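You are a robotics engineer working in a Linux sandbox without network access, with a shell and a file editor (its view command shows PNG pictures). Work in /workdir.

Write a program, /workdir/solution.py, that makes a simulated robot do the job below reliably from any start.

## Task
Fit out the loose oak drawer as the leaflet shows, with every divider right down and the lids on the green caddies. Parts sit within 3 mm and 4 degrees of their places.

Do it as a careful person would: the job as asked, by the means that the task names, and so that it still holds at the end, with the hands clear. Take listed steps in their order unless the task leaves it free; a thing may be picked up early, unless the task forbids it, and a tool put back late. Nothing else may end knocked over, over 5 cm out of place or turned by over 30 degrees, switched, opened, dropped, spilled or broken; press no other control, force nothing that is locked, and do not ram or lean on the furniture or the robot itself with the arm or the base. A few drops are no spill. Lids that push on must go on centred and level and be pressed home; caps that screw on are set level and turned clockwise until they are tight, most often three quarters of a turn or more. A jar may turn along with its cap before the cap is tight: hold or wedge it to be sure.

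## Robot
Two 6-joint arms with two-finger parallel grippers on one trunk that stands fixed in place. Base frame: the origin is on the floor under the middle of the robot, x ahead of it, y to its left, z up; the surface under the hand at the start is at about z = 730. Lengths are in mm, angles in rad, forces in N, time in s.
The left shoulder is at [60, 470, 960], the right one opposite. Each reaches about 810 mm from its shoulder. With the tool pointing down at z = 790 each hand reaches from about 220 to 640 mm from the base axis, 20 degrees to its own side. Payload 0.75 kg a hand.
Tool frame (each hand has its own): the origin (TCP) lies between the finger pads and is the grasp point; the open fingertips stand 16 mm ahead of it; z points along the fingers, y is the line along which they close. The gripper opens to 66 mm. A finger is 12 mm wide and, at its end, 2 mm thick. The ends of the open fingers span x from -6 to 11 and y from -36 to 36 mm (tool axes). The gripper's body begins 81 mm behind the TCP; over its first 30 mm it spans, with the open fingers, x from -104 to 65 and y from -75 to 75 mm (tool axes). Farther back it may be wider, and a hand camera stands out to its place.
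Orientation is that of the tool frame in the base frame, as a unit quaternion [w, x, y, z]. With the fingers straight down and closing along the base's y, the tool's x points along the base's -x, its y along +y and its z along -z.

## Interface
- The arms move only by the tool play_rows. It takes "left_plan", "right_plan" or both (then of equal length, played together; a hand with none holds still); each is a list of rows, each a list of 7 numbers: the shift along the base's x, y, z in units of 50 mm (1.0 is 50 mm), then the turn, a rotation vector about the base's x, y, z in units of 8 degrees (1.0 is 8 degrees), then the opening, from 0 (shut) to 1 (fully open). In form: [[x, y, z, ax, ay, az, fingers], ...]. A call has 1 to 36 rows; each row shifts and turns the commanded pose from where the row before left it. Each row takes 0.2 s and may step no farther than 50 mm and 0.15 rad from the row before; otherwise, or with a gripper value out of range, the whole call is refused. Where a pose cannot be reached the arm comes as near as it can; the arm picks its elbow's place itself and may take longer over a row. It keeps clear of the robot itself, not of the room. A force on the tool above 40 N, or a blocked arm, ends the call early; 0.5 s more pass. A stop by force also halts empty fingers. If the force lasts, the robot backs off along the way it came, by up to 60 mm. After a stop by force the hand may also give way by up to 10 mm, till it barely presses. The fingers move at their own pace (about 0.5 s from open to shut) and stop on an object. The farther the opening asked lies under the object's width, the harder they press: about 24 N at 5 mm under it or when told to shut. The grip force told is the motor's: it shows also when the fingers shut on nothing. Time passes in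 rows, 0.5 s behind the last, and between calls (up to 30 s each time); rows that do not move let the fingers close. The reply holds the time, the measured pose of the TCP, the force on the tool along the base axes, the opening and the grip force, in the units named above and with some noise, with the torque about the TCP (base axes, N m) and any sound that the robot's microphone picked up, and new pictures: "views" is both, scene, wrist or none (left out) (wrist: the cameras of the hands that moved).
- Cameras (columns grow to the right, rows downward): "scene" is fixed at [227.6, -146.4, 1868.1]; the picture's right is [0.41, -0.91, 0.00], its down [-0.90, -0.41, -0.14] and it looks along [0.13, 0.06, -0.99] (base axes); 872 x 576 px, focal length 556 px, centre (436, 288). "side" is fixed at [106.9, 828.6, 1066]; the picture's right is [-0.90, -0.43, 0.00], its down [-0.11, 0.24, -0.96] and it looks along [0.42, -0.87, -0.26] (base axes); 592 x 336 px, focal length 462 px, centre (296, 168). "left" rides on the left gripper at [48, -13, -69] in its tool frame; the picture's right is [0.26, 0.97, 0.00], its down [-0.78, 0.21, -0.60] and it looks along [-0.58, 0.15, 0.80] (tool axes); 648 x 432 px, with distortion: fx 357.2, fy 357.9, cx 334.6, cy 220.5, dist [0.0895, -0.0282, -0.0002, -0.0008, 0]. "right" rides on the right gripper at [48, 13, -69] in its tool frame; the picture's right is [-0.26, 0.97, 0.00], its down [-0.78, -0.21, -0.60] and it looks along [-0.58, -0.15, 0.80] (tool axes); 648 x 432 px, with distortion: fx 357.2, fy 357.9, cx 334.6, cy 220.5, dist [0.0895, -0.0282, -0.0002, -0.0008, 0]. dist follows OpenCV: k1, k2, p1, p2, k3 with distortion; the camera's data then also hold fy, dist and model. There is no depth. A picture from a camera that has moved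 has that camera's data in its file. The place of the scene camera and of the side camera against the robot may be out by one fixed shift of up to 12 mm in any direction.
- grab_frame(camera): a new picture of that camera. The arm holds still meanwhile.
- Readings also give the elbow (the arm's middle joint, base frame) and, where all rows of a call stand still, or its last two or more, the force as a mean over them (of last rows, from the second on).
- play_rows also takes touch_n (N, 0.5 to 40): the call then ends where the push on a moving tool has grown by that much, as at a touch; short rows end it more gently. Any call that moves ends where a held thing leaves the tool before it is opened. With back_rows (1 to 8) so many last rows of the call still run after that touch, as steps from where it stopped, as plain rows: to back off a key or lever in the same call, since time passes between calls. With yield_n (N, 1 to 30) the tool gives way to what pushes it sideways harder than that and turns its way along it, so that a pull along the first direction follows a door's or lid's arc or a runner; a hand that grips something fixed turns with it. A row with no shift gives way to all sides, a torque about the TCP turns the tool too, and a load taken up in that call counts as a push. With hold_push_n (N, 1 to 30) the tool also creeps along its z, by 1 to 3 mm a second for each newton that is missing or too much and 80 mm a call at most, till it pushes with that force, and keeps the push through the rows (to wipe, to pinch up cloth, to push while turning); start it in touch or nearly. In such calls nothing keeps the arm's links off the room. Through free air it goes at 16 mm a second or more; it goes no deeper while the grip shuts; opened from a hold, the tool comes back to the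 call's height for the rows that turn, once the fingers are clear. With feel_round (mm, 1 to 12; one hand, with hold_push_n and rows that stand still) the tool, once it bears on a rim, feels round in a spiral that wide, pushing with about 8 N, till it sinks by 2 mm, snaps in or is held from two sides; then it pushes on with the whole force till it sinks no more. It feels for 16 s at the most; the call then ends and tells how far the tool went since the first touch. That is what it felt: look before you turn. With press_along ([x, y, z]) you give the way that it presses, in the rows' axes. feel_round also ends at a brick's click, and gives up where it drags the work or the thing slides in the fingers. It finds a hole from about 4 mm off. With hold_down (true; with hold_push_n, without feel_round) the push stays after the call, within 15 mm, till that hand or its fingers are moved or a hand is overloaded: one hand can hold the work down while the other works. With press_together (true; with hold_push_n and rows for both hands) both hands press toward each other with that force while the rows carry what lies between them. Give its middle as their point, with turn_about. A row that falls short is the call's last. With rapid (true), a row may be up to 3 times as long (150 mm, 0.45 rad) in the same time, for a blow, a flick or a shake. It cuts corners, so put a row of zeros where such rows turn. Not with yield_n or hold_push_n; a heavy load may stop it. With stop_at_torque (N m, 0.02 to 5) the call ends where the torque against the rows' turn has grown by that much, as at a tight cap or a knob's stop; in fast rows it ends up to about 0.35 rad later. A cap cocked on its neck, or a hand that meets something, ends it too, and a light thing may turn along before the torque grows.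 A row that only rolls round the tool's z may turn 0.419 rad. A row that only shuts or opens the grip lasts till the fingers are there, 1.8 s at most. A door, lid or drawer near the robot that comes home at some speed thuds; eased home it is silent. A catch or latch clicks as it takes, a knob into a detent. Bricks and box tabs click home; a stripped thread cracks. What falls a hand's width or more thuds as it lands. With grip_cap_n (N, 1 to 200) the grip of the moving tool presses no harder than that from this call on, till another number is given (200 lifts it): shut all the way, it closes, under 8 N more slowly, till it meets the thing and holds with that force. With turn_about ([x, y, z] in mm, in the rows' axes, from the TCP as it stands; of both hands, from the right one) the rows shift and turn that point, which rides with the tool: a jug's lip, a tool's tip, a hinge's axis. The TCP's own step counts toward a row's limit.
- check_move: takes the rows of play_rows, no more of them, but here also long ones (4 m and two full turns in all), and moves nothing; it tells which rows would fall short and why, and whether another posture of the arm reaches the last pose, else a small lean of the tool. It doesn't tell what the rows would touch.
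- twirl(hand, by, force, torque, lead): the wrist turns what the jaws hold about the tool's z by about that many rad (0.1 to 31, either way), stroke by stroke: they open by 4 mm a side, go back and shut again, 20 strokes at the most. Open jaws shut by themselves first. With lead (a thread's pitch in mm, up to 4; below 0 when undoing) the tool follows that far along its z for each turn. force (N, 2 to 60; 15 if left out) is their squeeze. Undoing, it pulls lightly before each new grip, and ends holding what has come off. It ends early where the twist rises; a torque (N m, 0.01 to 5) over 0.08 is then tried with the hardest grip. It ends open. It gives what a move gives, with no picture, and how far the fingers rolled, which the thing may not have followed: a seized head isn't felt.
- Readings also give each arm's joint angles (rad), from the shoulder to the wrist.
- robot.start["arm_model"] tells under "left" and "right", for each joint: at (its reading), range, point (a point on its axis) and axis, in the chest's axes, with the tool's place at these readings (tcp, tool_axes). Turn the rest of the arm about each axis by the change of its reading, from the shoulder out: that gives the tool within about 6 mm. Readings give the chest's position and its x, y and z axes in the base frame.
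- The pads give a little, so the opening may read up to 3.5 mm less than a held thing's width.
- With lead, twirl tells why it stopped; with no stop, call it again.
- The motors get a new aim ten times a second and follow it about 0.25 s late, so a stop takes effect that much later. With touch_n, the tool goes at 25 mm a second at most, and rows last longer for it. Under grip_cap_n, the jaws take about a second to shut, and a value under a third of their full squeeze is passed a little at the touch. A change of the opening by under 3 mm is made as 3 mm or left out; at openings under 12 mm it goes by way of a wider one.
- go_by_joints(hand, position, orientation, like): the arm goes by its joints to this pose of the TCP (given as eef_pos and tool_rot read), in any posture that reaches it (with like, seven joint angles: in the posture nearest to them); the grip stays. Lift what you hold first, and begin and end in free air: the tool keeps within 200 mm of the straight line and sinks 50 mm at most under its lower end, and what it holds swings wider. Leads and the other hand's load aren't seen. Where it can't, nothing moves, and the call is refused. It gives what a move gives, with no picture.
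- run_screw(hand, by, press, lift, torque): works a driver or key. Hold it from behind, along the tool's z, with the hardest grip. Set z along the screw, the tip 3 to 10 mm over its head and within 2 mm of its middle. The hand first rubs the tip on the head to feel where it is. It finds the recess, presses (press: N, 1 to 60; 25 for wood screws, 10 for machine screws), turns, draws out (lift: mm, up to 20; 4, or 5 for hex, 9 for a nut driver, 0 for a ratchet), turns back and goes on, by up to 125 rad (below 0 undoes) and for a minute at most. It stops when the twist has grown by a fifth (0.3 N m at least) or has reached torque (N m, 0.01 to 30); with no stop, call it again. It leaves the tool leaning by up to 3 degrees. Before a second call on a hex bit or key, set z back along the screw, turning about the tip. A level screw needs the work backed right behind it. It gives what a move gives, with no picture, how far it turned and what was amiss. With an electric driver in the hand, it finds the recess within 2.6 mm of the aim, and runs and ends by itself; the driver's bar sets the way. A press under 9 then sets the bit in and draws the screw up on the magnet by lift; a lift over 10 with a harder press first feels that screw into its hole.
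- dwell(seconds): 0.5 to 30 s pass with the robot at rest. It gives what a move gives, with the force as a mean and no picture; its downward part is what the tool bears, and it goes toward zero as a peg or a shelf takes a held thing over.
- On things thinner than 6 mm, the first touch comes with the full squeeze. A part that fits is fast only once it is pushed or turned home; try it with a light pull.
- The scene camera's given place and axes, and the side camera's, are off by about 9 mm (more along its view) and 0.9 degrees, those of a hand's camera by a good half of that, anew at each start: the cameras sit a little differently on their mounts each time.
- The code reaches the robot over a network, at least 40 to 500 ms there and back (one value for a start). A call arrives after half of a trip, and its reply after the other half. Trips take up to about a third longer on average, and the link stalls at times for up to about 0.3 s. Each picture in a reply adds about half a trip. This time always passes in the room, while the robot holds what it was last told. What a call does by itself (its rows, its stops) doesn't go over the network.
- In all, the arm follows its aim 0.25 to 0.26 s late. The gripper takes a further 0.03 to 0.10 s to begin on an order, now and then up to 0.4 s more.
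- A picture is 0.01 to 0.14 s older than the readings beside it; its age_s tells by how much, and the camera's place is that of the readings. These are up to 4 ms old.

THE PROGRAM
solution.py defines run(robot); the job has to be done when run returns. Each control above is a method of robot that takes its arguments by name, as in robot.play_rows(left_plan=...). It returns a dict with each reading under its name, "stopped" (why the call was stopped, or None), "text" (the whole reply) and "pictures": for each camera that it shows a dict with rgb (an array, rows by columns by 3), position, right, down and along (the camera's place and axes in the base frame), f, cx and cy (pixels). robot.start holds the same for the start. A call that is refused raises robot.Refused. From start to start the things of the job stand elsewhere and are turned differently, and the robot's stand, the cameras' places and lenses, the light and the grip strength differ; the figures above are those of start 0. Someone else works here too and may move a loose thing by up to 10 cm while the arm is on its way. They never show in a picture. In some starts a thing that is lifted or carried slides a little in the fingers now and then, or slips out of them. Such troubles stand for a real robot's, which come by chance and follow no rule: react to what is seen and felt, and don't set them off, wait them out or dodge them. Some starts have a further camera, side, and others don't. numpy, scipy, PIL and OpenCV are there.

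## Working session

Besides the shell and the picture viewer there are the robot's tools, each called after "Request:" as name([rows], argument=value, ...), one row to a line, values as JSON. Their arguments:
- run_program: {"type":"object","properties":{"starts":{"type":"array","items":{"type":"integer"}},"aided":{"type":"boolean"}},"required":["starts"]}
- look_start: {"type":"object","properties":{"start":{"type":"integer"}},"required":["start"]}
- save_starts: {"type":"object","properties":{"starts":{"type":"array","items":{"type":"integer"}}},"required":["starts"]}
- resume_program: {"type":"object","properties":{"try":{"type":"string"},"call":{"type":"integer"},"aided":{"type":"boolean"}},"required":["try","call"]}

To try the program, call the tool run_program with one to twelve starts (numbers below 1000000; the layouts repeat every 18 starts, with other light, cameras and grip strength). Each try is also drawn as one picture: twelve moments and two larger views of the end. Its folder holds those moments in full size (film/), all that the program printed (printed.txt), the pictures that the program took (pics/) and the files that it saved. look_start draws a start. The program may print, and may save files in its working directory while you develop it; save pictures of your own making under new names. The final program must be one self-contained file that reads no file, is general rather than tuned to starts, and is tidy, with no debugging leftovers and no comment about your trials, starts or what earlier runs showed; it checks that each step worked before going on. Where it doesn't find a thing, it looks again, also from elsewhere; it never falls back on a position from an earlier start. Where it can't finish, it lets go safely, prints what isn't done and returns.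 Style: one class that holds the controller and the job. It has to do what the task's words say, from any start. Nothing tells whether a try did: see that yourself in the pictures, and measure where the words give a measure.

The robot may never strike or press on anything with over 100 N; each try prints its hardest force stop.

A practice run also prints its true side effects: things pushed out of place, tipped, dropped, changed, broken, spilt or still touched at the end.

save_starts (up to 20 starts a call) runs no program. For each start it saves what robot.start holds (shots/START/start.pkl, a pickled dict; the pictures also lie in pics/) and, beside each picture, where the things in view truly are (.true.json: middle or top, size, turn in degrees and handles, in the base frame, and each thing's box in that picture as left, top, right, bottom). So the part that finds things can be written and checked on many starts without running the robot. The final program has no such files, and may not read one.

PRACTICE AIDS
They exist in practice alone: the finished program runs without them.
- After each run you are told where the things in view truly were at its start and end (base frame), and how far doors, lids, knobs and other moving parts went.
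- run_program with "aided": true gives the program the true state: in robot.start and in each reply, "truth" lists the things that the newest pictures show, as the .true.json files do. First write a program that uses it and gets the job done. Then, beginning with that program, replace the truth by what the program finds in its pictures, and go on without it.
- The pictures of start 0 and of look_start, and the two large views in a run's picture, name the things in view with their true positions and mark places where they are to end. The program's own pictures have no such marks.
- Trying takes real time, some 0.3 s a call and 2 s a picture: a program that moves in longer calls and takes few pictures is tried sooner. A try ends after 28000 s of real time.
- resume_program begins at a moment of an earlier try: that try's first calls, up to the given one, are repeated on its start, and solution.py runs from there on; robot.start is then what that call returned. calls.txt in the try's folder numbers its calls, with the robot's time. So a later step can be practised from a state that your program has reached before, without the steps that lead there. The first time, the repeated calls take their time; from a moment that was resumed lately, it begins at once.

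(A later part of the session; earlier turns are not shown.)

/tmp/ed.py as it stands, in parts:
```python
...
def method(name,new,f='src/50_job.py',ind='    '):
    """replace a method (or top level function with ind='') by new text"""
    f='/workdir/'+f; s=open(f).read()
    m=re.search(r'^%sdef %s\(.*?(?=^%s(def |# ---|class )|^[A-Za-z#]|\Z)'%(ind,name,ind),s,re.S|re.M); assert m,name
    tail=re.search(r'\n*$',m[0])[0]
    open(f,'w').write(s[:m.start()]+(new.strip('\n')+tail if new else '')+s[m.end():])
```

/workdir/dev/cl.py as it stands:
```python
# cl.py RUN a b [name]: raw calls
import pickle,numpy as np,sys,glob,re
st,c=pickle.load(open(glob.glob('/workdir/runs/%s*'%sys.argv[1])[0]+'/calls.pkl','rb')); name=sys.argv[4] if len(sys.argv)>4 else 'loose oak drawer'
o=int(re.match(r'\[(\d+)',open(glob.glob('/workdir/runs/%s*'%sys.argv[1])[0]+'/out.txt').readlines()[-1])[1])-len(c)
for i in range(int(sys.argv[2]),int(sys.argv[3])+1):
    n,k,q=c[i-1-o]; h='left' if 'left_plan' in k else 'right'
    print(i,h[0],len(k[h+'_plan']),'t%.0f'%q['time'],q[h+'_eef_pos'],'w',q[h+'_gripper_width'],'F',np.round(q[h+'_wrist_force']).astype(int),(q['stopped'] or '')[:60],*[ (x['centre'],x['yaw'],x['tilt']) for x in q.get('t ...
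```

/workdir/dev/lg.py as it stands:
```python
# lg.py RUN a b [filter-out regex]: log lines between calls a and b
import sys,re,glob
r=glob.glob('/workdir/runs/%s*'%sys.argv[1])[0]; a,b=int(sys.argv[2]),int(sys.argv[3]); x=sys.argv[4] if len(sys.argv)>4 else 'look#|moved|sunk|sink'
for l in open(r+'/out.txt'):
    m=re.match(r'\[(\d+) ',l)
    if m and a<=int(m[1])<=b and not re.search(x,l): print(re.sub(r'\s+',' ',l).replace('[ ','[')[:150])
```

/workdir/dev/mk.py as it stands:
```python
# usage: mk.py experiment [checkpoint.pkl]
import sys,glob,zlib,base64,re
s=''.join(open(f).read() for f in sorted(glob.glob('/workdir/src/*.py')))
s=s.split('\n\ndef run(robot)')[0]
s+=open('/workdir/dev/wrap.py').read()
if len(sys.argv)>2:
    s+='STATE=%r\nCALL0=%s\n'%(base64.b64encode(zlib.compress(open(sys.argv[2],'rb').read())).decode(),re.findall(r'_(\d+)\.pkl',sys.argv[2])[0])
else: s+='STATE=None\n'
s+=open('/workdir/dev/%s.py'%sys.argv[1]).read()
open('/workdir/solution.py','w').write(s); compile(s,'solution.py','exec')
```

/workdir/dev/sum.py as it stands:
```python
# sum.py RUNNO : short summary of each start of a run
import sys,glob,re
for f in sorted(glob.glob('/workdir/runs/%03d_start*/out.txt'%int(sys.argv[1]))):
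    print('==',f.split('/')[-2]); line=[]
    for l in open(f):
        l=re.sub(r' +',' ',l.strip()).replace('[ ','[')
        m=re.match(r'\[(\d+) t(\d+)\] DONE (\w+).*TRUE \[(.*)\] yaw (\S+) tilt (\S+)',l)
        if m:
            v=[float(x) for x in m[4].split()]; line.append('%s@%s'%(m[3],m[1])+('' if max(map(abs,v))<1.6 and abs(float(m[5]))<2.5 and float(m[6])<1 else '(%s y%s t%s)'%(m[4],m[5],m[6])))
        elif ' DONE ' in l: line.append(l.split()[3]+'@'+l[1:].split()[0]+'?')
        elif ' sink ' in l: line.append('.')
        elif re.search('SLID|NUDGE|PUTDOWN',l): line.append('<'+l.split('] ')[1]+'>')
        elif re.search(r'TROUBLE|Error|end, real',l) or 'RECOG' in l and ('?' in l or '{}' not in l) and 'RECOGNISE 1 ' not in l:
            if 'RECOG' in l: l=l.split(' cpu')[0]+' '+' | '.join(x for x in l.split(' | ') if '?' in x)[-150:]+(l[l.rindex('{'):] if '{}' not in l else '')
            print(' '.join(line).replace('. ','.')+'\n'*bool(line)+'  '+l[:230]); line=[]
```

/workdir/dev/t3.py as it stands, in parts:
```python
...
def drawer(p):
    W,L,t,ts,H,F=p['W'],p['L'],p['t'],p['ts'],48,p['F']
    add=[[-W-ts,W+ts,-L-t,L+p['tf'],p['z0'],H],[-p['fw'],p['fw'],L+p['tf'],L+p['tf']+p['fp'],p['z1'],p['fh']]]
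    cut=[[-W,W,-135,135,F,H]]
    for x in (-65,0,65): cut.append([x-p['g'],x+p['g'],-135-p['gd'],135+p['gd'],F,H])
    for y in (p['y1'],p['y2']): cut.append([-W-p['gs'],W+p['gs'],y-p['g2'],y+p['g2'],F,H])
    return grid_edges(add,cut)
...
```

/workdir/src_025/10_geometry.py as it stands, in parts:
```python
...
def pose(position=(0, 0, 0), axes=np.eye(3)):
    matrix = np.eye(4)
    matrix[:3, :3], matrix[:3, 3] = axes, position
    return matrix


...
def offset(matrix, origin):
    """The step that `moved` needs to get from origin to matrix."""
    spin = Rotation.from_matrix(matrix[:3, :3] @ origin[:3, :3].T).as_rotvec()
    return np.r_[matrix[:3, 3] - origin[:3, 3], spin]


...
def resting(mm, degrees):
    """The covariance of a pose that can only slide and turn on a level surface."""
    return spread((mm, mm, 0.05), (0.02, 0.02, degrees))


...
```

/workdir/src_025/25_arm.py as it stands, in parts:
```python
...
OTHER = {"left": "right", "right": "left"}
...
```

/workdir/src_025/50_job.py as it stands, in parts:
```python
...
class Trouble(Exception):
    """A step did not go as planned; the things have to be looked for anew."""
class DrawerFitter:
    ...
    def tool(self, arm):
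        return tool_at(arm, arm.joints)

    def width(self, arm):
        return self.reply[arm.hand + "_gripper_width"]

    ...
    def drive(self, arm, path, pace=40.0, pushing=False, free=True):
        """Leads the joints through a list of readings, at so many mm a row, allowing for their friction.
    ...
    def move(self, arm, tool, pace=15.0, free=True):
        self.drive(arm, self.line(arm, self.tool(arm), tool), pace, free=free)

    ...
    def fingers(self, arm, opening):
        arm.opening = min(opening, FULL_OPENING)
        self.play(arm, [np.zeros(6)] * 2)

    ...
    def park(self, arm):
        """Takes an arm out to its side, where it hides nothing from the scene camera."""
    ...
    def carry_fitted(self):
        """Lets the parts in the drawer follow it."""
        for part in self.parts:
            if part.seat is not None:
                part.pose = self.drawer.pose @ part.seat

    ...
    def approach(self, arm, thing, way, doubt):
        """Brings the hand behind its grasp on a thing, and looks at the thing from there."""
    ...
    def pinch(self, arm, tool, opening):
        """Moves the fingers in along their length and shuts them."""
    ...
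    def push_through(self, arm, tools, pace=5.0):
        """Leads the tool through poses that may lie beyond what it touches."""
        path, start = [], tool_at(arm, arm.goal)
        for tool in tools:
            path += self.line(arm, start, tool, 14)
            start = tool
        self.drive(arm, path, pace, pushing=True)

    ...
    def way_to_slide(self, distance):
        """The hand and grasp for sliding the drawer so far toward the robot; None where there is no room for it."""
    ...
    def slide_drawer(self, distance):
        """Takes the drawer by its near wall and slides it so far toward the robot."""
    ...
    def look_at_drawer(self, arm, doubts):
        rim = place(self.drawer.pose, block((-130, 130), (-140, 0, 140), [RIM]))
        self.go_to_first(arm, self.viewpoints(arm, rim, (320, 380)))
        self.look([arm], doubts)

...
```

```bash
cd /workdir; cat dev/ed.py; python3 - <<'E'
exec(open('dev/ed.py').read())
method('src/50_job.py','slide_drawer','''    def slide_drawer(self, distance):
        """Takes the drawer by its near wall and slides it so far toward the robot."""
        arm, grasp = self.way_to_slide(distance)
        self.park(self.arms[OTHER[arm.hand]])
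        self.approach(arm, self.drawer, Record(tool=grasp, opening=34), None)
        self.pinch(arm, self.drawer.pose @ grasp, 34)
        if not 7 < self.width(arm) < 16:
            raise Trouble("the hand has missed the drawer's wall")
        start, stood = self.tool(arm), self.drawer.pose
        way, asked = np.sign(distance), 0.0
        try:
            for _ in range(5):
                lacking = abs(distance) + 4 + way * offset(self.tool(arm), start)[0]
                if lacking < 8 or asked > abs(distance) + 75:
                    break
                asked += min(lacking, abs(distance) + 80 - asked)
                self.push_through(arm, [pose(-way * asked * X) @ start], 10)
            self.drive(arm, [arm.joints], free=False)
        finally:
            self.drawer.pose = pose(offset(self.tool(arm), start)[:3] * [1, 1, 0]) @ stood
            self.carry_fitted()
        self.fingers(arm, 34)
        self.move(arm, pose(70 * Z) @ self.tool(arm), free=False)
        self.look_at_drawer(arm, [(self.drawer, resting(2.5, 1.2))])
''')
E
grep -n "def slide_drawer" -A 8 src/50_job.py | head -12; python3 dev/mk.py x0
```

```text
import re
def sub(f,a,b):
    f='/workdir/'+f; s=open(f).read(); assert s.count(a)==1,(f,s.count(a),a); open(f,'w').write(s.replace(a,b))
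def method(name,new,f='src/50_job.py',ind='    '):
    """replace a method (or top level function with ind='') by new text"""
    f='/workdir/'+f; s=open(f).read()
    m=re.search(r'^%sdef %s\(.*?(?=^%s(def |# ---|class )|^[A-Za-z#]|\Z)'%(ind,name,ind),s,re.S|re.M); assert m,name
    tail=re.search(r'\n*$',m[0])[0]
    open(f,'w').write(s[:m.start()]+(new.strip('\n')+tail if new else '')+s[m.end():])
661:    def slide_drawer(self, distance):
662-        """Takes the drawer by its near wall and slides it so far toward the robot."""
663-        arm, grasp = self.way_to_slide(distance)
664-        self.approach(arm, self.drawer, Record(tool=grasp, opening=34), None)
665-        self.pinch(arm, self.drawer.pose @ grasp, 34)
666-        if not 7 < self.width(arm) < 16:
667-            raise Trouble("the hand has missed the drawer's wall")
668-        start = self.tool(arm)
669-        way, asked = np.sign(distance), 0.0Traceback (most recent call last):
  File "<stdin>", line 2, in <module>
  File "<string>", line 6, in method
OSError: [Errno 36] File name too long: '/workdir/    def slide_drawer(self, distance):\n        """Takes the drawer by its near wall and slides it so far toward the robot."""\n        arm, grasp = self.way_to_slide(distance)\n        self.park(self.arms[OTHER[arm.hand]])\n        self.approach(arm, self.drawer, Record(tool=grasp, opening=34), None)\n        self.pinch(arm, self.drawer.pose @ grasp, 34)\n        if not 7 < self.width(arm) < 16:\n            raise Trouble("the hand has missed the drawer\'s wall")\n        start, stood = self.tool(arm), self.drawer.pose\n        way, asked = np.sign(distance), 0.0\n        try:\n            for _ in range(5):\n                lacking = abs(distance) + 4 + way * offset(self.tool(arm), start)[0]\n                if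 lacking < 8 or asked > abs(distance) + 75:\n                    break\n                asked += min(lacking, abs(distance) + 80 - asked)\n                self.push_through(arm, [pose(-way * asked * X) @ start], 10)\n            self.drive(arm, [arm.joints], free=False)\n        finally:\n            self.drawer.pose = pose(offset(self.tool(arm), start)[:3] * [1, 1, 0]) @ stood\n            self.carry_fitted()\n        self.fingers(arm, 34)\n        self.move(arm, pose(70 * Z) @ self.tool(arm), free=False)\n        self.look_at_drawer(arm, [(self.drawer, resting(2.5, 1.2))])\n'
```

Request:
run_program(starts=[26,29,30,32], aided=true)

```text
start 26: the program ran to its end; ended at 2584 s after 1060 calls; force stops 0; side effects: drawer lid is still touched; picture: runs/026_start26/film.png
truly, at the start (base frame, mm): lane divider middle [517.0, 375.0, 759.0], turned 0.0 degrees; one-slot divider middle [517.0, 265.0, 759.0], turned 0.0 degrees; lane divider middle [517.0, 320.0, 759.0], turned 0.0 degrees; long walnut divider middle [454.0, 468.0, 755.0], turned -15.0 degrees; short walnut divider middle [623.0, -179.0, 755.0], turned 174.0 degrees; short walnut divider middle [630.0, -275.0, 759.0], turned 0.0 degrees; painted caddy middle [383.0, -269.0, 768.0], turned -41.0 degrees; walnut caddy middle [690.0, -340.0, 768.0], turned -128.0 degrees; walnut caddy middle [485.0, -231.0, 768.0], turned -116.0 degrees; painted caddy middle [563.0, -467.0, 765.0], turned 8.0 degrees; caddy lid middle [363.0, -384.0, 754.0], turned 25.0 degrees; caddy lid middle [588.0, -349.0, 754.0], turned 46.0 degrees; loose oak drawer middle [520.0, 26.0, 789.0], turned -180.0 degrees; drawer kit board middle [525.0, 10.0, 741.0], turned -90.0 degrees
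truly, at the end (base frame, mm): lane divider middle [371.0, -1.0, 765.0], turned -92.0 degrees; one-slot divider middle [436.0, -4.0, 765.0], turned -92.0 degrees; lane divider middle [500.0, -5.0, 765.0], turned -92.0 degrees; long walnut divider middle [433.0, -77.0, 765.0], turned -2.0 degrees; short walnut divider middle [529.0, 24.0, 765.0], turned 179.0 degrees; short walnut divider middle [344.0, 29.0, 765.0], turned -1.0 degrees; painted caddy middle [528.0, -112.0, 778.0], turned 179.0 degrees; walnut caddy middle [401.0, -109.0, 778.0], turned 179.0 degrees; walnut caddy middle [464.0, -111.0, 778.0], turned 88.0 degrees; painted caddy middle [337.0, -105.0, 778.0], turned 88.0 degrees; caddy lid middle [340.0, -107.0, 857.0], turned 179.0 degrees; caddy lid middle [529.0, -218.0, 755.0], turned -122.0 degrees; loose oak drawer middle [436.0, 20.0, 789.0], turned 178.0 degrees; drawer kit board middle [526.0, 11.0, 741.0], turned -90.0 degrees; drawer leaflet middle [828.0, 152.0, 863.0], turned -90.0 degrees
truly, parts that move: way bar (green end pushed in: it drives in; red: o slides from -5 (shut) to 5 (open) mm: 5 at the start, 5 to 5 on the way, 5 at the end; electric cross screwdriver shaft turns from 0 (shut) to 360 (open) degrees: 0 at the start, 0 to 0 on the way, 0 at the end
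Trouble: the left arm was stopped: stopped in row 7 (left hand): the held thing left the tool; the commanded pose is now the measured one.
Trouble: the lid does not go in.
Trouble: the lid does not go in.
Trouble: the lid does not go in.
Trouble: the lid does not go in.
Trouble: the lid does not go in.
'too many troubles')
                           ^^^^^^^^^^^^^^^^^^^^^^^^^^^^^^^^^^^^^^^
RuntimeError: too many troubles

start 29: the program ran to its end; ended at 1584 s after 692 calls; force stops 1, the hardest at 40 N; side effects: none; picture: runs/026_start29/film.png
truly, at the start (base frame, mm): lane divider middle [467.0, 275.0, 759.0], turned 0.0 degrees; one-slot divider middle [467.0, 165.0, 759.0], turned 0.0 degrees; lane divider middle [467.0, 220.0, 759.0], turned 0.0 degrees; long walnut divider middle [467.0, 330.0, 759.0], turned 0.0 degrees; short walnut divider middle [580.0, -315.0, 759.0], turned 0.0 degrees; short walnut divider middle [625.0, -468.0, 755.0], turned 55.0 degrees; painted caddy middle [373.0, -326.0, 768.0], turned 172.0 degrees; walnut caddy middle [302.0, -459.0, 768.0], turned -103.0 degrees; walnut caddy middle [527.0, -373.0, 768.0], turned 175.0 degrees; painted caddy middle [455.0, -407.0, 768.0], turned -93.0 degrees; caddy lid middle [412.0, -549.0, 754.0], turned -87.0 degrees; caddy lid middle [533.0, -501.0, 754.0], turned -49.0 degrees; loose oak drawer middle [470.0, -75.0, 789.0], turned 180.0 degrees; drawer kit board middle [475.0, -90.0, 741.0], turned -90.0 degrees; electric cross screwdriver middle [729.0, -317.0, 889.0], turned -90.0 degrees
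truly, at the end (base frame, mm): lane divider middle [413.0, -65.0, 765.0], turned -89.0 degrees; one-slot divider middle [478.0, -64.0, 765.0], turned -89.0 degrees; lane divider middle [543.0, -64.0, 765.0], turned -89.0 degrees; long walnut divider middle [479.0, -138.0, 765.0], turned -179.0 degrees; short walnut divider middle [570.0, -33.0, 765.0], turned -179.0 degrees; short walnut divider middle [385.0, -36.0, 765.0], turned 1.0 degrees; painted caddy middle [576.0, -171.0, 778.0], turned 180.0 degrees; walnut caddy middle [446.0, -173.0, 778.0], turned 1.0 degrees; walnut caddy middle [511.0, -171.0, 778.0], turned 1.0 degrees; painted caddy middle [381.0, -171.0, 778.0], turned -179.0 degrees; caddy lid middle [380.0, -171.0, 815.0], turned 1.0 degrees; caddy lid middle [576.0, -171.0, 815.0], turned 91.0 degrees
truly, parts that move: way bar (green end pushed in: it drives in; red: o slides from -5 (shut) to 5 (open) mm: 5 at the start, 5 to 5 on the way, 5 at the end; electric cross screwdriver shaft turns from 0 (shut) to 360 (open) degrees: 0 at the start, 0 to 0 on the way, 0 at the end
Trouble: the left arm was stopped: stopped in row 4 (left hand): the force on the tool passed its limit at 40 N (the readings are from after the stop); the commanded pose is now the measured one.
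The drawer is fitted out.

start 30: the program ran to its end; ended at 1651 s after 617 calls; force stops 1, the hardest at 40 N; side effects: none; picture: runs/026_start30/film.png
truly, at the start (base frame, mm): lane divider middle [468.0, 275.0, 759.0], turned 0.0 degrees; one-slot divider middle [468.0, 165.0, 759.0], turned 0.0 degrees; lane divider middle [468.0, 220.0, 759.0], turned 0.0 degrees; long walnut divider middle [550.0, 365.0, 755.0], turned 32.0 degrees; short walnut divider middle [505.0, -296.0, 755.0], turned -144.0 degrees; short walnut divider middle [537.0, -382.0, 755.0], turned 76.0 degrees; painted caddy middle [355.0, -315.0, 768.0], turned -86.0 degrees; walnut caddy middle [501.0, -548.0, 768.0], turned -2.0 degrees; walnut caddy middle [624.0, -521.0, 768.0], turned -9.0 degrees; painted caddy middle [420.0, -413.0, 768.0], turned 169.0 degrees; caddy lid middle [395.0, -513.0, 754.0], turned -145.0 degrees; caddy lid middle [545.0, -475.0, 754.0], turned -82.0 degrees; loose oak drawer middle [470.0, -75.0, 789.0], turned 180.0 degrees; drawer kit board middle [475.0, -90.0, 741.0], turned -90.0 degrees
truly, at the end (base frame, mm): lane divider middle [406.0, -97.0, 765.0], turned -90.0 degrees; one-slot divider middle [470.0, -98.0, 765.0], turned -90.0 degrees; lane divider middle [535.0, -98.0, 765.0], turned -90.0 degrees; long walnut divider middle [470.0, -172.0, 765.0], turned 180.0 degrees; short walnut divider middle [378.0, -67.0, 765.0], turned 1.0 degrees; short walnut divider middle [562.0, -68.0, 765.0], turned 180.0 degrees; painted caddy middle [374.0, -204.0, 778.0], turned 180.0 degrees; walnut caddy middle [501.0, -206.0, 778.0], turned -180.0 degrees; walnut caddy middle [437.0, -206.0, 778.0], turned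 0.0 degrees; painted caddy middle [567.0, -203.0, 778.0], turned 180.0 degrees; caddy lid middle [375.0, -204.0, 815.0], turned -90.0 degrees; caddy lid middle [566.0, -202.0, 815.0], turned 180.0 degrees
truly, parts that move: way bar (green end pushed in: it drives in; red: o slides from -5 (shut) to 5 (open) mm: 5 at the start, 5 to 5 on the way, 5 at the end; electric cross screwdriver shaft turns from 0 (shut) to 360 (open) degrees: 0 at the start, 0 to 0 on the way, 0 at the end
Trouble: the right arm was stopped: stopped in row 3 (right hand): the force on the tool passed its limit at 40 N (the readings are from after the stop); the commanded pose is now the measured one.
Trouble: the right arm was stopped: stopped in row 5 (right hand): the held thing left the tool; the commanded pose is now the measured one.
Trouble: the lid is not where it was.
Trouble: the lid is not where it was.
Trouble: the right arm was stopped: out of reach.
The drawer is fitted out.

start 32: the program ran to its end; ended at 1391 s after 535 calls; force stops 0; side effects: none; picture: runs/026_start32/film.png
truly, at the start (base frame, mm): lane divider middle [467.0, 375.0, 759.0], turned 0.0 degrees; one-slot divider middle [467.0, 265.0, 759.0], turned 0.0 degrees; lane divider middle [467.0, 320.0, 759.0], turned 0.0 degrees; long walnut divider middle [467.0, 430.0, 759.0], turned 0.0 degrees; short walnut divider middle [635.0, -220.0, 755.0], turned -104.0 degrees; short walnut divider middle [580.0, -275.0, 759.0], turned 0.0 degrees; painted caddy middle [495.0, -372.0, 768.0], turned -163.0 degrees; walnut caddy middle [299.0, -396.0, 768.0], turned -110.0 degrees; walnut caddy middle [486.0, -211.0, 768.0], turned 2.0 degrees; painted caddy middle [646.0,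 -343.0, 768.0], turned 88.0 degrees; caddy lid middle [387.0, -380.0, 754.0], turned -8.0 degrees; caddy lid middle [571.0, -356.0, 754.0], turned -88.0 degrees; loose oak drawer middle [470.0, 26.0, 789.0], turned -180.0 degrees; drawer kit board middle [475.0, 10.0, 741.0], turned -90.0 degrees; electric cross screwdriver middle [729.0, -217.0, 889.0], turned -90.0 degrees; way bar (green end pushed in: it drives in; red: o middle [724.0, -217.0, 838.0], slid to 5.0 (shut -5.0, open 5.0)
truly, at the end (base frame, mm): lane divider middle [406.0, 2.0, 765.0], turned -90.0 degrees; one-slot divider middle [471.0, 2.0, 765.0], turned -90.0 degrees; lane divider middle [536.0, 1.0, 765.0], turned -90.0 degrees; long walnut divider middle [471.0, -72.0, 765.0], turned 0.0 degrees; short walnut divider middle [379.0, 32.0, 765.0], turned 0.0 degrees; short walnut divider middle [564.0, 31.0, 765.0], turned 179.0 degrees; painted caddy middle [569.0, -105.0, 778.0], turned 179.0 degrees; walnut caddy middle [437.0, -106.0, 778.0], turned 0.0 degrees; walnut caddy middle [502.0, -106.0, 778.0], turned -90.0 degrees; painted caddy middle [372.0, -106.0, 778.0], turned 180.0 degrees; caddy lid middle [371.0, -106.0, 815.0], turned 0.0 degrees; caddy lid middle [568.0, -105.0, 815.0], turned 179.0 degrees
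truly, parts that move: way bar (green end pushed in: it drives in; red: o slides from -5 (shut) to 5 (open) mm: 5 at the start, 5 to 5 on the way, 5 at the end; electric cross screwdriver shaft turns from 0 (shut) to 360 (open) degrees: 0 at the start, 0 to 0 on the way, 0 at the end
The drawer is fitted out.
```

```bash
cd /workdir; python3 - <<'E'
exec(open('dev/ed.py').read())
method('slide_drawer','''    def slide_drawer(self, distance):
        """Takes the drawer by its near wall and slides it so far toward the robot."""
        arm, grasp = self.way_to_slide(distance)
        self.park(self.arms[OTHER[arm.hand]])
        self.approach(arm, self.drawer, Record(tool=grasp, opening=34), None)
        self.pinch(arm, self.drawer.pose @ grasp, 34)
        if not 7 < self.width(arm) < 16:
            raise Trouble("the hand has missed the drawer's wall")
        start, stood = self.tool(arm), self.drawer.pose
        way, asked = np.sign(distance), 0.0
        try:
            for _ in range(5):
                lacking = abs(distance) + 4 + way * offset(self.tool(arm), start)[0]
                if lacking < 8 or asked > abs(distance) + 75:
                    break
                asked += min(lacking, abs(distance) + 80 - asked)
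                self.push_through(arm, [pose(-way * asked * X) @ start], 10)
            self.drive(arm, [arm.joints], free=False)
        finally:
            self.drawer.pose = pose(offset(self.tool(arm), start)[:3] * [1, 1, 0]) @ stood
            self.carry_fitted()
        self.fingers(arm, 34)
        self.move(arm, pose(70 * Z) @ self.tool(arm), free=False)
        self.look_at_drawer(arm, [(self.drawer, resting(2.5, 1.2))])
''')
E
grep -n "def slide_drawer" -A 4 src/50_job.py; python3 dev/sum.py 26
```

```text
661:    def slide_drawer(self, distance):
662-        """Takes the drawer by its near wall and slides it so far toward the robot."""
663-        arm, grasp = self.way_to_slide(distance)
664-        self.park(self.arms[OTHER[arm.hand]])
665-        self.approach(arm, self.drawer, Record(tool=grasp, opening=34), None)
== 026_start26
  [29 t110] RECOGNISE 13 short? 616,-166,755 t0 0.97/153 m1.9 | short? 625,-262,759 t0 0.92/113 m0.8 {}
  [33 t152] RECOGNISE 15 short? 625,-262,759 t0 0.91/197 m2.2 {}
.......one@85 <SLID 116 drawn 121 yaw -2.3>
  [110 t379] TROUBLE the left arm was stopped: stopped in row 7 (left hand): the held thing left the tool; the commanded pose is now the measured one @ fill_all fill fill take move
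....lane@151 ....lane@184 ....long@233 ....short@267 <SLID -34 drawn 87 yaw -1.0> ....short@317 ....green@348 ....green@397(1.-0.4 0. y-20.0 t180.0) ....walnut@431 ....walnut@463 .lid@489 ............
  [596 t1531] TROUBLE the lid does not go in @ fill_all fill fill put_in put_in
<PUTDOWN lid> ............
  [712 t1800] TROUBLE the lid does not go in @ fill_all fill fill put_in put_in
<PUTDOWN lid> ............
  [825 t2053] TROUBLE the lid does not go in @ fill_all fill fill put_in put_in
<PUTDOWN lid> ............
  [940 t2318] TROUBLE the lid does not go in @ fill_all fill fill put_in put_in
<PUTDOWN lid> ............
  [1060 t2584] TROUBLE the lid does not go in @ fill_all fill fill put_in put_in
  if s.troubles>=s.MAXT: raise RuntimeError('too many troubles')
  RuntimeError: too many troubles
  [1060 t2584] end, real 3544 s, cpu 419 s, MB 755
== 026_start29
  [31 t109] RECOGNISE 14 short? 586,-325,759 t1 0.94/145 m0.8 {}
....one@85 ..............lane@209 ...
  [251 t602] TROUBLE the left arm was stopped: stopped in row 4 (left hand): the force on the tool passed its limit at 40 N (the readings are from after the stop); the commanded pose is now the measured one @ fill_all fill fill put_
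<PUTDOWN lane divider>
  [264 t639] RECOGNISE 2 [264 t639] RECOGNISE 2 cpu 4 lane ? 437,397,746 t1 0.97/84 m1.6 {}
......lane@311 ....long@357 <SLID 50 drawn 46 yaw -5.4> <SLID 44 drawn 91 yaw -2.6> ....short@424 ....short@456(-0.7 -1.8 0. y0.0 t0.0) ....green@488 ........green@550(0.1 -2.5 0. y0.0 t0.0) ....walnut@583 ....walnut@612(-0.9 -2.2 0. y1.0 t0.0) .lid@636(2.0.7 0.5 y0.0 t0.0) ..lid@672 <SLID -91 drawn -9 yaw -0.4>
  [692 t1584] end, real 1960 s, cpu 286 s, MB 696
== 026_start30
....one@78 ....lane@125 .....lane@164 .....long@222 ....short@256 .....short@292 ....green@324 ....green@354 ....walnut@386(-1.5 -2.0. y0.0 t0.0)
  [395 t991] TROUBLE the right arm was stopped: stopped in row 3 (right hand): the force on the tool passed its limit at 40 N (the readings are from after the stop); the commanded pose is now the measured one @ fill_all fill fill ta
....walnut@437 .....
  [488 t1188] TROUBLE the right arm was stopped: stopped in row 5 (right hand): the held thing left the tool; the commanded pose is now the measured one @ fill_all fill fill put_in put_in press
  [497 t1221] RECOGNISE 2 [497 t1221] RECOGNISE 2 cpu 4 lid? 571,-196,801 t27 0.35/39 {}
  [499 t1232] RECOGNISE 3 [499 t1232] RECOGNISE 3 cpu 5 lid? 564,-200,808 t18 0.48/143 {}
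  [501 t1245] RECOGNISE 4 [501 t1245] RECOGNISE 4 cpu 7 lid? 563,-200,802 t18 0.40/116 {}
  [503 t1257] RECOGNISE 5 [503 t1257] RECOGNISE 5 cpu 8 lid? 567,-200,803 t4 0.50/143 {}
  [505 t1273] TROUBLE the lid is not where it was @ fill_all fill fill take approach
  [510 t1294] RECOGNISE 2 [510 t1294] RECOGNISE 2 cpu 5 lid? 574,-200,802 t28 0.54/59 {}
  [512 t1304] RECOGNISE 3 [512 t1304] RECOGNISE 3 cpu 5 lid? 567,-200,803 t2 0.34/92 {}
  [514 t1314] RECOGNISE 4 [514 t1314] RECOGNISE 4 cpu 8 lid? 568,-203,804 t21 0.37/112 {}
  [516 t1329] RECOGNISE 5 [516 t1329] RECOGNISE 5 cpu 10 lid? 570,-200,802 t1 0.45/178 {}
  [519 t1352] TROUBLE the lid is not where it was @ fill_all fill fill take approach
  [524 t1372] RECOGNISE 2 [524 t1372] RECOGNISE 2 cpu 5 lid? 572,-202,802 t2 0.69/46 {}
  [526 t1383] RECOGNISE 3 [526 t1383] RECOGNISE 3 cpu 6 lid? 565,-202,805 t21 0.32/66 {}
  [528 t1396] RECOGNISE 4 [528 t1396] RECOGNISE 4 cpu 7 lid? 568,-197,807 t16 0.48/126 {}
  [530 t1410] RECOGNISE 5 [530 t1410] RECOGNISE 5 cpu 9 lid? 570,-200,803 t2 0.47/172 {}
  [531 t1421] TROUBLE the right arm was stopped: out of reach @ fill_all fill fill take approach travel
  [535 t1439] RECOGNISE 2 [535 t1439] RECOGNISE 2 cpu 5 lid? 572,-203,804 t1 0.63/45 {}
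  [537 t1450] RECOGNISE 3 [537 t1450] RECOGNISE 3 cpu 6 lid? 565,-198,808 t15 0.35/102 {}
  [539 t1464] RECOGNISE 4 [539 t1464] RECOGNISE 4 cpu 7 lid? 566,-206,808 t22 0.36/138 {}
  [541 t1480] RECOGNISE 5 [541 t1480] RECOGNISE 5 cpu 9 lid? 566,-200,805 t7 0.51/144 {}
..lid@576(-1.7 2.8 0.5 y-0.3 t0.0) ..lid@612(1.7 1.4 0.5 y-0.3 t0.0)
  [617 t1651] end, real 1982 s, cpu 352 s, MB 713
== 026_start32
  [31 t117] RECOGNISE 14 green? 492,-376,775 t162 0.42/166 | short? 575,-275,759 t0 0.88/110 m1.0 {}
  [35 t164] RECOGNISE 16 short? 575,-275,759 t0 0.97/177 m2.0 {}
  [37 t193] RECOGNISE 17 [37 t193] RECOGNISE 17 cpu 18 short? 575,-275,759 t1 0.96/236 m2.4 {}
  [39 t220] RECOGNISE 18 [39 t220] RECOGNISE 18 cpu 19 short? 575,-275,759 t0 0.95/285 m2.2 {}
.........one@98 ....lane@146 ....lane@179 ....long@229 ....short@276 ..........short@345 ....green@374 ....green@402 .....walnut@441 ....walnut@474 .lid@504 .lid@531(-2.0.4 0.5 y-0.2 t0.0)
  [535 t1391] end, real 1714 s, cpu 277 s, MB 762
```

```bash
cd /workdir; python3 dev/lg.py 026_start26 0 40 'look#|sunk|sink|moved' | cut -c1-150; grep -E "RECOG" runs/026_start26/out.txt | sed -n '2,3p' | cut -c1-700; python3 dev/lg.py 026_start26 348 400 'look#|sunk|sink'; grep -E "PLAN|RECOG|PUTDOWN|DONE" runs/026_start26/out.txt | tail -22 | cut -c1-200
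```

```text
[3 t10] RECOGNISE 1 cpu 18 {} 
[29 t110] RECOGNISE 13 cpu 90 lid 584,-336,747 t0 0.89/175 | lid 359,-375,748 t3 0.92/77 | walnu 479,-220,768 t0 0.89/354 | walnu 686,-326,768 t0 0.93
[33 t152] RECOGNISE 15 cpu 25 short 616,-165,755 t1 0.97/249 m6.6 | short? 625,-262,759 t0 0.91/197 m2.2 {} 
[35 t183] RECOGNISE 16 cpu 19 short 625,-262,759 t0 0.92/253 m3.6 {} 
[35 t183] PLAN one-slot divider [0. 0.] cost 2.4 slide 0 (('left', 93),) [504.5 276.9 759.1] lean 24 cpu 0.7 
[29 t110] RECOGNISE 13 cpu 90 lid 584,-336,747 t0 0.89/175 | lid 359,-375,748 t3 0.92/77 | walnu 479,-220,768 t0 0.89/354 | walnu 686,-326,768 t0 0.93/118 | green 559,-455,765 t167 0.77/118 | green 377,-259,768 t0 0.87/198 | lane  503,332,759 t1 0.92/554 m12.7 | lane  503,387,759 t0 0.92/507 m10.1 | long  438,479,755 t1 0.93/208 m9.4 | one-s 505,277,759 t0 0.85/474 m9.4 | short? 616,-166,755 t0 0.97/153 m1.9 | short? 625,-262,759 t0 0.92/113 m0.8 {}
[33 t152] RECOGNISE 15 cpu 25 short 616,-165,755 t1 0.97/249 m6.6 | short? 625,-262,759 t0 0.91/197 m2.2 {}
[348 t968] green caddy 0.95/180 moved [0.4 1. -0.2 -0.1 0.1 0.5] sd [0.3 0.4 0.2 0.3 0.4 0.2] 
[348 t968] DONE green caddy est [0.5 1.4 -0.2 -0.1 0.1 0.4] TRUE [0.1 1.3 0. ] yaw 1.0 tilt 0.0 
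[348 t968] PLAN green caddy [-97.5 -106.5] cost 5.0 slide 0 (('right', 55), ('left', 46)) [559.2 -455.2 765.1] lean 13 cpu 1.5 
[350 t976] green caddy 0.86/94 moved [0. -3.3 -0.2 0.1 0.2 -0.9] sd [0.5 0.4 0.3 0.3 0.3 0.3] 
[356 t984] pinch miss [0.4 0.2 1.5 0. 0.1 0.3] 53.0 
[361 t1008] green caddy 0.49/140 moved [-0.9 0.4 -0.8 -0.9 -0. 0.8] sd [0.5 0.6 0.4 0.2 0.2 0.3] 
[369 t1021] pinch miss [1.5 0.4 0.9 -0.5 0.1 0.1] 53.0 
[372 t1025] PUT green caddy left 
[378 t1053] green caddy 0.34/164 moved [-0.1 -0.1 -0. 0. 0. -0. ] sd [0.4 0.5 0.3 0.5 0.3 0.2] 
[378 t1053] est [-3.5 -6.8 81.5 -0.1 -1.5 0.6] TRUE [-3.8 -7.6 82. ] yaw -20.0 tilt 177.0 grip [-1.5 -0. -0.9 0. -0.1 0. ] 
[381 t1058] green caddy 0.32/183 moved [0.7 -0.3 -0.6 -0.2 -0. 0. ] sd [0.4 0.5 0.3 0.5 0.4 0.2] 
[381 t1058] est [0.4 1.2 52.8 0.4 0.2 0.1] TRUE [-0. 0.5 53. ] yaw -20.0 tilt 178.0 grip [-1.5 0. -0.9 -0. -0.1 0. ] 
[386 t1069] green caddy 0.30/156 moved [0.1 0.1 -0. 0.2 0. -0. ] sd [0.4 0.5 0.3 0.7 0.4 0.2] 
[386 t1069] est [-0.1 0.8 36.2 0. -0. -0.1] TRUE [-1. -0.5 36. ] yaw -20.7 tilt 178.0 grip [-1.5 0. -0.9 -0. -0.1 0. ] 
[388 t1077] green caddy 0.40/154 moved [0.1 -0.2 0.1 0.1 0.1 -0.1] sd [0.4 0.5 0.4 0.7 0.4 0.2] 
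[388 t1077] est [1.7 1. 21.5 0.3 0.1 0.1] TRUE [1. -0.4 22. ] yaw -20.0 tilt 178.0 grip [-1.5 0. -0.9 -0. -0.1 0. ] 
[390 t1085] green caddy 0.49/167 moved [0.1 -0.3 -0.3 -0.6 0.1 0.2] sd [0.4 0.5 0.3 0.7 0.4 0.2] 
[390 t1085] est [1. 1.6 7.8 -0.5 -0.2 0.4] TRUE [1. 0.6 8. ] yaw -20.0 tilt 179.0 grip [-1.5 0. -0.9 -0. -0.1 0. ] 
[392 t1088] green caddy 0.48/163 moved [0.1 -0.4 -0.5 -0.5 -0. 0.3] sd [0.4 0.5 0.3 0.7 0.4 0.2] 
[392 t1088] est [2. 0.1 0.2 -0.8 -0.4 0.6] TRUE [2. -0.4 1. ] yaw -20.0 tilt 178.0 grip [-1.5 0. -0.9 -0. -0.1 0. ] 
[397 t1097] green caddy 0.56/237 moved [1.2 -0.3 -0.4 0.1 0.2 1. ] sd [0.3 0.4 0.2 0.4 0.3 0.2] 
[397 t1097] DONE green caddy est [1.4 -0.4 -0.4 0.1 0.2 1. ] TRUE [1. -0.4 0. ] yaw -20.0 tilt 180.0 
[397 t1097] PLAN walnut caddy [32.5 -106.5] cost 1.0 slide 0 (('right', 144),) [478.9 -219.9 768. ] lean 0 cpu 0.8 
[399 t1105] walnut caddy 0.69/122 moved [-0.3 -0.2 0.1 -0. 0. 0. ] sd [0.4 0.3 0.3 0.3 0.3 0.3] 
[431 t1181] DONE walnut caddy est [-0.8  0.2  0.1  0.2 -0.1  0.1] TRUE [-0.9  0.   0. ] yaw 0.0 tilt 0.0
[431 t1181] PLAN walnut caddy [ -32.5 -106.5] cost 1.8 slide 0 (('right', 151),) [ 685.9 -325.9  767.6] lean 24 cpu 0.6
[463 t1261] DONE walnut caddy est [1.4 0.5 0.3 0.2 0.5 0.1] TRUE [ 1.  -0.2  0. ] yaw 0.0 tilt 0.0
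[463 t1261] PLAN lid [  98.  -105.1] cost 0.8 slide 0 (('right', 146),) [ 583.7 -336.3  746.9] lean 12 cpu 1.2
[489 t1313] DONE lid est [-0.  -0.9  0.9 -0.1  0.3 -0.3] TRUE [-0.4 -1.1  0.5] yaw -0.4 tilt 0.0
[489 t1313] PLAN lid [ -96.1 -106.9] cost 0.9 slide 0 (('right', 163),) [ 358.7 -374.7  747.9] lean 3 cpu 1.3
[596 t1531] PUTDOWN lid
[606 t1564] RECOGNISE 1 cpu 4 lid? 371,-251,747 t0 1.00/24 {}
[608 t1577] RECOGNISE 2 cpu 5 lid 371,-251,747 t0 0.80/92 {}
[608 t1577] PLAN lid [ -96.1 -106.9] cost 0.8 slide 0 (('right', 144),) [ 370.9 -251.1  747. ] lean 0 cpu 1.4
[712 t1800] PUTDOWN lid
[722 t1828] RECOGNISE 1 cpu 4 lid? 367,-253,747 t0 1.00/24 {}
[724 t1840] RECOGNISE 2 cpu 5 lid 367,-254,746 t3 0.73/91 {}
[724 t1840] PLAN lid [ -96.1 -106.9] cost 0.8 slide 0 (('right', 145),) [ 367.3 -253.5  745.9] lean 3 cpu 1.4
[825 t2053] PUTDOWN lid
[836 t2089] RECOGNISE 1 cpu 3 lid? 370,-249,747 t0 1.00/24 {}
[838 t2101] RECOGNISE 2 cpu 4 lid 370,-250,747 t0 0.92/78 {}
[838 t2101] PLAN lid [ -96.1 -106.9] cost 0.7 slide 0 (('right', 162),) [ 369.7 -249.7  747. ] lean 0 cpu 1.3
[940 t2318] PUTDOWN lid
[951 t2347] RECOGNISE 1 cpu 4 lid? 370,-251,747 t0 1.00/24 {}
[953 t2360] RECOGNISE 2 cpu 5 lid 370,-252,747 t1 0.95/76 {}
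[953 t2360] PLAN lid [ -96.1 -106.9] cost 0.8 slide 0 (('right', 146),) [ 370.1 -252.   746.7] lean 11 cpu 1.4
```

```bash
cd /workdir; python3 - <<'E'
import pickle,numpy as np
st,c=pickle.load(open('runs/026_start26/calls.pkl','rb'))
last=None
for i,(n,k,q) in enumerate(c):
    if i<480: continue
    L=[(x['centre'],x['tilt']) for x in q.get('truth') or [] if x['name']=='caddy lid' and x['centre'][0]>480]
    if L and L!=last: print(i+1,L); last=L
E
```

```text
481 [([530.0, -114.0, 826.0], 1)]
482 [([528.0, -114.0, 824.0], 1)]
483 [([528.0, -115.0, 815.0], 0)]
485 [([527.0, -115.0, 815.0], 0)]
486 [([527.0, -116.0, 815.0], 0)]
487 [([527.0, -115.0, 816.0], 0)]
488 [([527.0, -116.0, 815.0], 0)]
516 [([527.0, -115.0, 815.0], 0)]
532 [([528.0, -115.0, 815.0], 0)]
674 [([528.0, -114.0, 815.0], 0)]
711 [([529.0, -114.0, 815.0], 0)]
767 [([527.0, -114.0, 815.0], 0)]
818 [([528.0, -114.0, 815.0], 0)]
918 [([528.0, -113.0, 815.0], 0)]
1014 [([532.0, -192.0, 780.0], 149)]
1015 [([529.0, -218.0, 755.0], 138)]
```

```bash
cd /workdir; python3 dev/cl.py 026_start26 1008 1016 'xx'; python3 dev/lg.py 026_start26 1000 1022 'look#|moved'; cat dev/lib.py; cat dev/t44.py
```

```text
1008 l 1 t2476 [206.8, 52.4, 949.8] w 66.0 F [ 1 -5 -2]  [0 0 0]
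1009 r 3 t2479 [329.5, -92.4, 846.0] w 14.2 F [ 0 -1 -6]  [ 1  9 42]
1010 r 2 t2480 [328.8, -93.7, 846.6] w 14.2 F [ 6  8 -4]  [-2 -5 -4]
1011 l 1 t2481 [206.9, 52.5, 950.2] w 66.0 F [ 2 -4 -2]  [0 0 0]
1012 r 1 t2483 [329.6, -92.3, 845.9] w 14.2 F [ 7 10 -1]  [ 0  2 -1]
1013 r 18 t2487 [329.4, -92.6, 839.5] w 14.2 F [-7 -9 14]  [  0   1 -31]
1014 l 1 t2488 [206.8, 52.7, 951.0] w 66.0 F [ 1 -3 -2]  [0 0 0]
1015 r 2 t2490 [328.0, -93.9, 849.9] w 14.2 F [ 0  0 -5]  [ 3  0 39]
1016 l 1 t2492 [206.8, 52.7, 951.4] w 66.0 F [ 2 -3 -2]  [0 0 0]
[1001 t2464] est [-0.3 1.5 42.9 -0.1 0. 1.1] TRUE [0.5 1.9 42.5] yaw 1.0 tilt 1.0 grip [1.6 0.2 -0.7 -0.7 3. -0.6] 
[1004 t2469] est [1.4 1.8 18.7 0.6 -0.2 -0.1] TRUE [2.5 1. 18.5] yaw 0.0 tilt 0.0 grip [0.6 0.2 -1.4 -0.9 3. -0.2] 
[1006 t2472] sink [10. -3. 2.] from [0.5 0.9 10.9 0.2 0.1 -0.1] 
[1007 t2475] sunk to [2.6 2.3 7.9 0.4 -0.3 0.1] cmd err [2.5 2.1 11. 0.4 -0.3 0.1] 
[1008 t2476] est [2.6 2.3 8.3 0.4 -0.5 0.1] TRUE [3.5 1. 7.5] yaw 0.0 tilt 0.0 grip [0.6 0.2 -1.4 -0.9 3. -0.2] 
[1011 t2481] est [-0.6 -1.3 14.9 -0.7 0.4 0.1] TRUE [-0.4 -1.1 15.5] yaw 0.0 tilt 1.0 grip [1.5 -0. -1.1 -1. 3.4 -0.2] 
[1012 t2483] sink [12.7 -3. 2.6] from [0.5 0.5 13.9 -0.2 -0. 0.2] 
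[1013 t2487] sunk to [0.4 0.5 7.3 0.5 -0.4 -0.1] cmd err [0.2 0.3 10.3 0.5 -0.4 -0.1] 
[1014 t2488] est [0.5 2.1 7.8 1.5 -0.6 0.2] TRUE [1.5 -0. 7.5] yaw 0.0 tilt 0.0 grip [1.5 -0. -1.1 -1. 3.4 -0.2] 
[1016 t2492] est [-1.3 -1. 18.3 -0.4 0.2 -0.3] TRUE [-0.4 -2.1 18.5] yaw 0.0 tilt 1.0 grip [1.5 0.1 -1. -1.2 3.9 0. ] 
[1019 t2496] sink [12.7 -3. 3.1] from [0.5 0.7 13.7 -0.1 -0.1 -0.4] 
[1020 t2501] sunk to [3.8 2.8 7.1 0.6 -0.4 0.3] cmd err [3.6 2.5 10.1 0.6 -0.4 0.3] 
[1021 t2502] est [3.8 3.4 8.1 1.1 -0.5 1.1] TRUE [4.5 1.1 7.5] yaw 1.0 tilt 0.0 grip [1.5 0.1 -1. -1.2 3.9 0. ] 
import os; os.environ["OMP_NUM_THREADS"]=os.environ["OPENBLAS_NUM_THREADS"]="1"
import glob,pickle,json,sys
for f in sorted(glob.glob('/workdir/src/*.py')): exec(compile(open(f).read(),f,'exec'))
np.set_printoptions(linewidth=200,suppress=True,precision=2)
def pics(run,tag=None):
    out=[]
    for e in pickle.load(open(f'runs/{run}/log.pkl','rb')):
        if (tag is None or e['tag']==tag) and e['rep'].get('pictures'):
            for c,p in e['rep']['pictures'].items(): out.append((c,p,e))
    return out
def save(im,n='pics/a.png'): cv2.imwrite(n,im[...,::-1])
def tile(ims,cols):
    h=max(i.shape[0] for i in ims);w=max(i.shape[1] for i in ims)
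    W=np.zeros((h*((len(ims)+cols-1)//cols),w*cols,3),np.uint8)
    for k,i in enumerate(ims): W[k//cols*h:k//cols*h+i.shape[0],k%cols*w:k%cols*w+i.shape[1]]=i
    return W
def draw(view,things,world,scale=1.5,label=''):
    im=view.rgb.copy(); im[~view.free]=im[~view.free]//2+[40,0,40]
    im=cv2.resize(im,None,fx=scale,fy=scale,interpolation=cv2.INTER_CUBIC)
    for t in things:
        s=edge_samples(view,t,world,4)
        for u in (project(view,place(t.pose,s.points))+.5)*scale-.5: cv2.circle(im,tuple((u*16).round().astype(int)),12,(0,0,255),-1,cv2.LINE_AA,4)
    cv2.putText(im,label,(4,14),0,.5,(255,255,0))
    return im
NAMES={'lane divider':'lane divider','one-slot divider':'one-slot divider','long walnut divider':'long divider','short walnut divider':'short divider','painted caddy':'green caddy','walnut caddy':'walnut caddy','caddy lid':'lid','loose oak drawer':'drawer','drawer kit board':'board'}
def from_truth(T):
    out=[]
    for x in T:
        if x['name'] not in NAMES: continue
        k=NAMES[x['name']]; P=pose(x['centre'])@turn(Z,x['yaw'])
        if k=='drawer': P=P@turn(Z,180)@pose([0,-23.5,-50])
        if k=='board': P=P@turn(Z,90)@pose([0,0,-2])
        if k=='lid': P=P@pose([0,0,-7.5])
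        t=make_thing(SHAPES[k],P); t.tilt=x['tilt']; out.append(t)
    return out
def truth(s): return from_truth(json.load(open(f'shots/{s}/pics/000_scene.true.json'))['things'])
def toolread(rep,h):
    w,x,y,z=rep[h+'_tool_rot']; return pose(rep[h+'_eef_pos'],Rotation.from_quat([x,y,z,w]).as_matrix())
def plot(series,w=600,h=300,title=''):
    im=np.full((h,w,3),255,np.uint8); allx=np.concatenate([s[0] for s in series]); ally=np.concatenate([s[1] for s in series])
    x0,x1,y0,y1=allx.min(),allx.max()+1e-9,ally.min(),ally.max()+1e-9
    cols=[(200,0,0),(0,130,0),(0,0,220),(200,130,0),(150,0,150),(0,150,150),(0,0,0)]
    for k,(x,y) in enumerate(series):
        p=np.c_[40+(np.array(x)-x0)/(x1-x0)*(w-50),h-20-(np.array(y)-y0)/(y1-y0)*(h-40)].astype(np.int32)
        cv2.polylines(im,[p],False,cols[k%7],1,cv2.LINE_AA)
        for u in p: cv2.circle(im,tuple(u),2,cols[k%7],-1)
    if y0<0<y1: y=int(h-20+y0/(y1-y0)*(h-40)); cv2.line(im,(40,y),(w,y),(180,180,180))
    for t,u in (('%.1f'%y1,(0,25)),('%.1f'%y0,(0,h-20)),('%.1f'%x0,(40,h-4)),('%.1f'%x1,(w-50,h-4)),(title,(100,14))): cv2.putText(im,t,u,0,.42,(0,0,0))
    return im
def six(v): return np.r_[v[:3],np.degrees(v[3:])].round(1)
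def load_case(c):
    W=[]
    for w in c['world']: t=make_thing(SHAPES[w['kind']],w['pose'].copy()); t.seat=w['seat']; W.append(t)
    V=[]
    for v in c['views']:
        r=Record(**v); r.rgb=cv2.imdecode(v['png'],1); r.free=cv2.imdecode(v['free'],0)>0; r.image=cv2.GaussianBlur(r.rgb.astype(np.float32),(0,0),.6); r.gradients={}; V.append(r)
    return W,V,[make_thing(TABLE,W[0].pose),make_thing(BACKDROP,W[0].pose)]+W
# regression of register() on recorded looks: t44.py run,run [calls to show]
exec(open('dev/lib.py').read())
import time,collections
if os.environ.get('SET'): exec(os.environ['SET'])
runs=sys.argv[1].split(','); show=[int(a) for a in sys.argv[2:]]; ims=[]; E=collections.defaultdict(list); A=collections.defaultdict(list); t0=time.time()
for run in runs:
 for c in pickle.load(open('cases/%s.pkl'%run,'rb')):
    if not c['doubts'] or (show and c['call'] not in show) or len(c['doubts'])>1: continue
    i,d=c['doubts'][0]; H=[T for T,j in c['held'].values() if j==i]
    W,V,world=load_case(c); p=W[i]; dr=W[1]; old=p.pose
    if p is dr: continue
    if H: d,kn=[carried(x,H[0]@pose(10*Z),p.pose[:3,3]) for x in (spread((1.3,.8,1.5),(.8,1.4,3) if p.kind=='lid' else (.45,1.4,.45)),spread((4.5,0,5),(0,5,0)))]
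    if run=='023_start19' and 178<c['call']<261: continue
    register(V,W[:2],[(dr,resting(1.2,.35)),(p,d)],[8*resting(1.2,.35),kn if H else 8*d],world)
    A[p.kind[-7:],bool(H)].append(p.agree if p.seen>15 else np.nan)
    T=from_truth(c['truth']); td=[t for t in T if t.kind=='drawer']; tp=[t for t in T if t.kind==p.kind]
    if show: ims+=[draw(v,[dr,p],world,1.2,str(c['call'])) for v in V if v.seen]
    if not td or not tp: continue
    tp=min(tp,key=lambda t:np.linalg.norm(t.pose[:3,3]-p.pose[:3,3]))
    e=(inverse(dr.pose)@p.pose)[:3,3]-(inverse(td[0].pose)@tp.pose)[:3,3]; tl=np.degrees(np.arccos(abs(p.pose[2,2])))
    if np.linalg.norm(p.pose[:2,3]-dr.pose[:2,3])>200: continue
    bad=np.abs(e).max()>2.5 or abs(tl-tp.tilt)>2.5; E[p.kind].append(np.r_[abs(e),abs(tl-tp.tilt),p.agree,bad])
    if show: print('%d %s %.2f/%d'%(c['call'],p.kind[:4],p.agree,p.seen),['%.2f'%v.agree for v in V],e.round(1),'%.1f/%d'%(tl,tp.tilt),'BAD' if bad else '')
    elif bad: print(run[-3:],c['call'],p.kind[:5],'%.2f'%p.agree,e.round(),end=', ')
print('\n%.0f s'%(time.time()-t0))
for k,e in E.items(): print(k,len(e),np.median(e,0)[:5],np.mean(e,0))
print({k:np.nanpercentile(a,[0,10,50]).round(2).tolist() for k,a in A.items()})
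if show: save(tile(ims,2))
```

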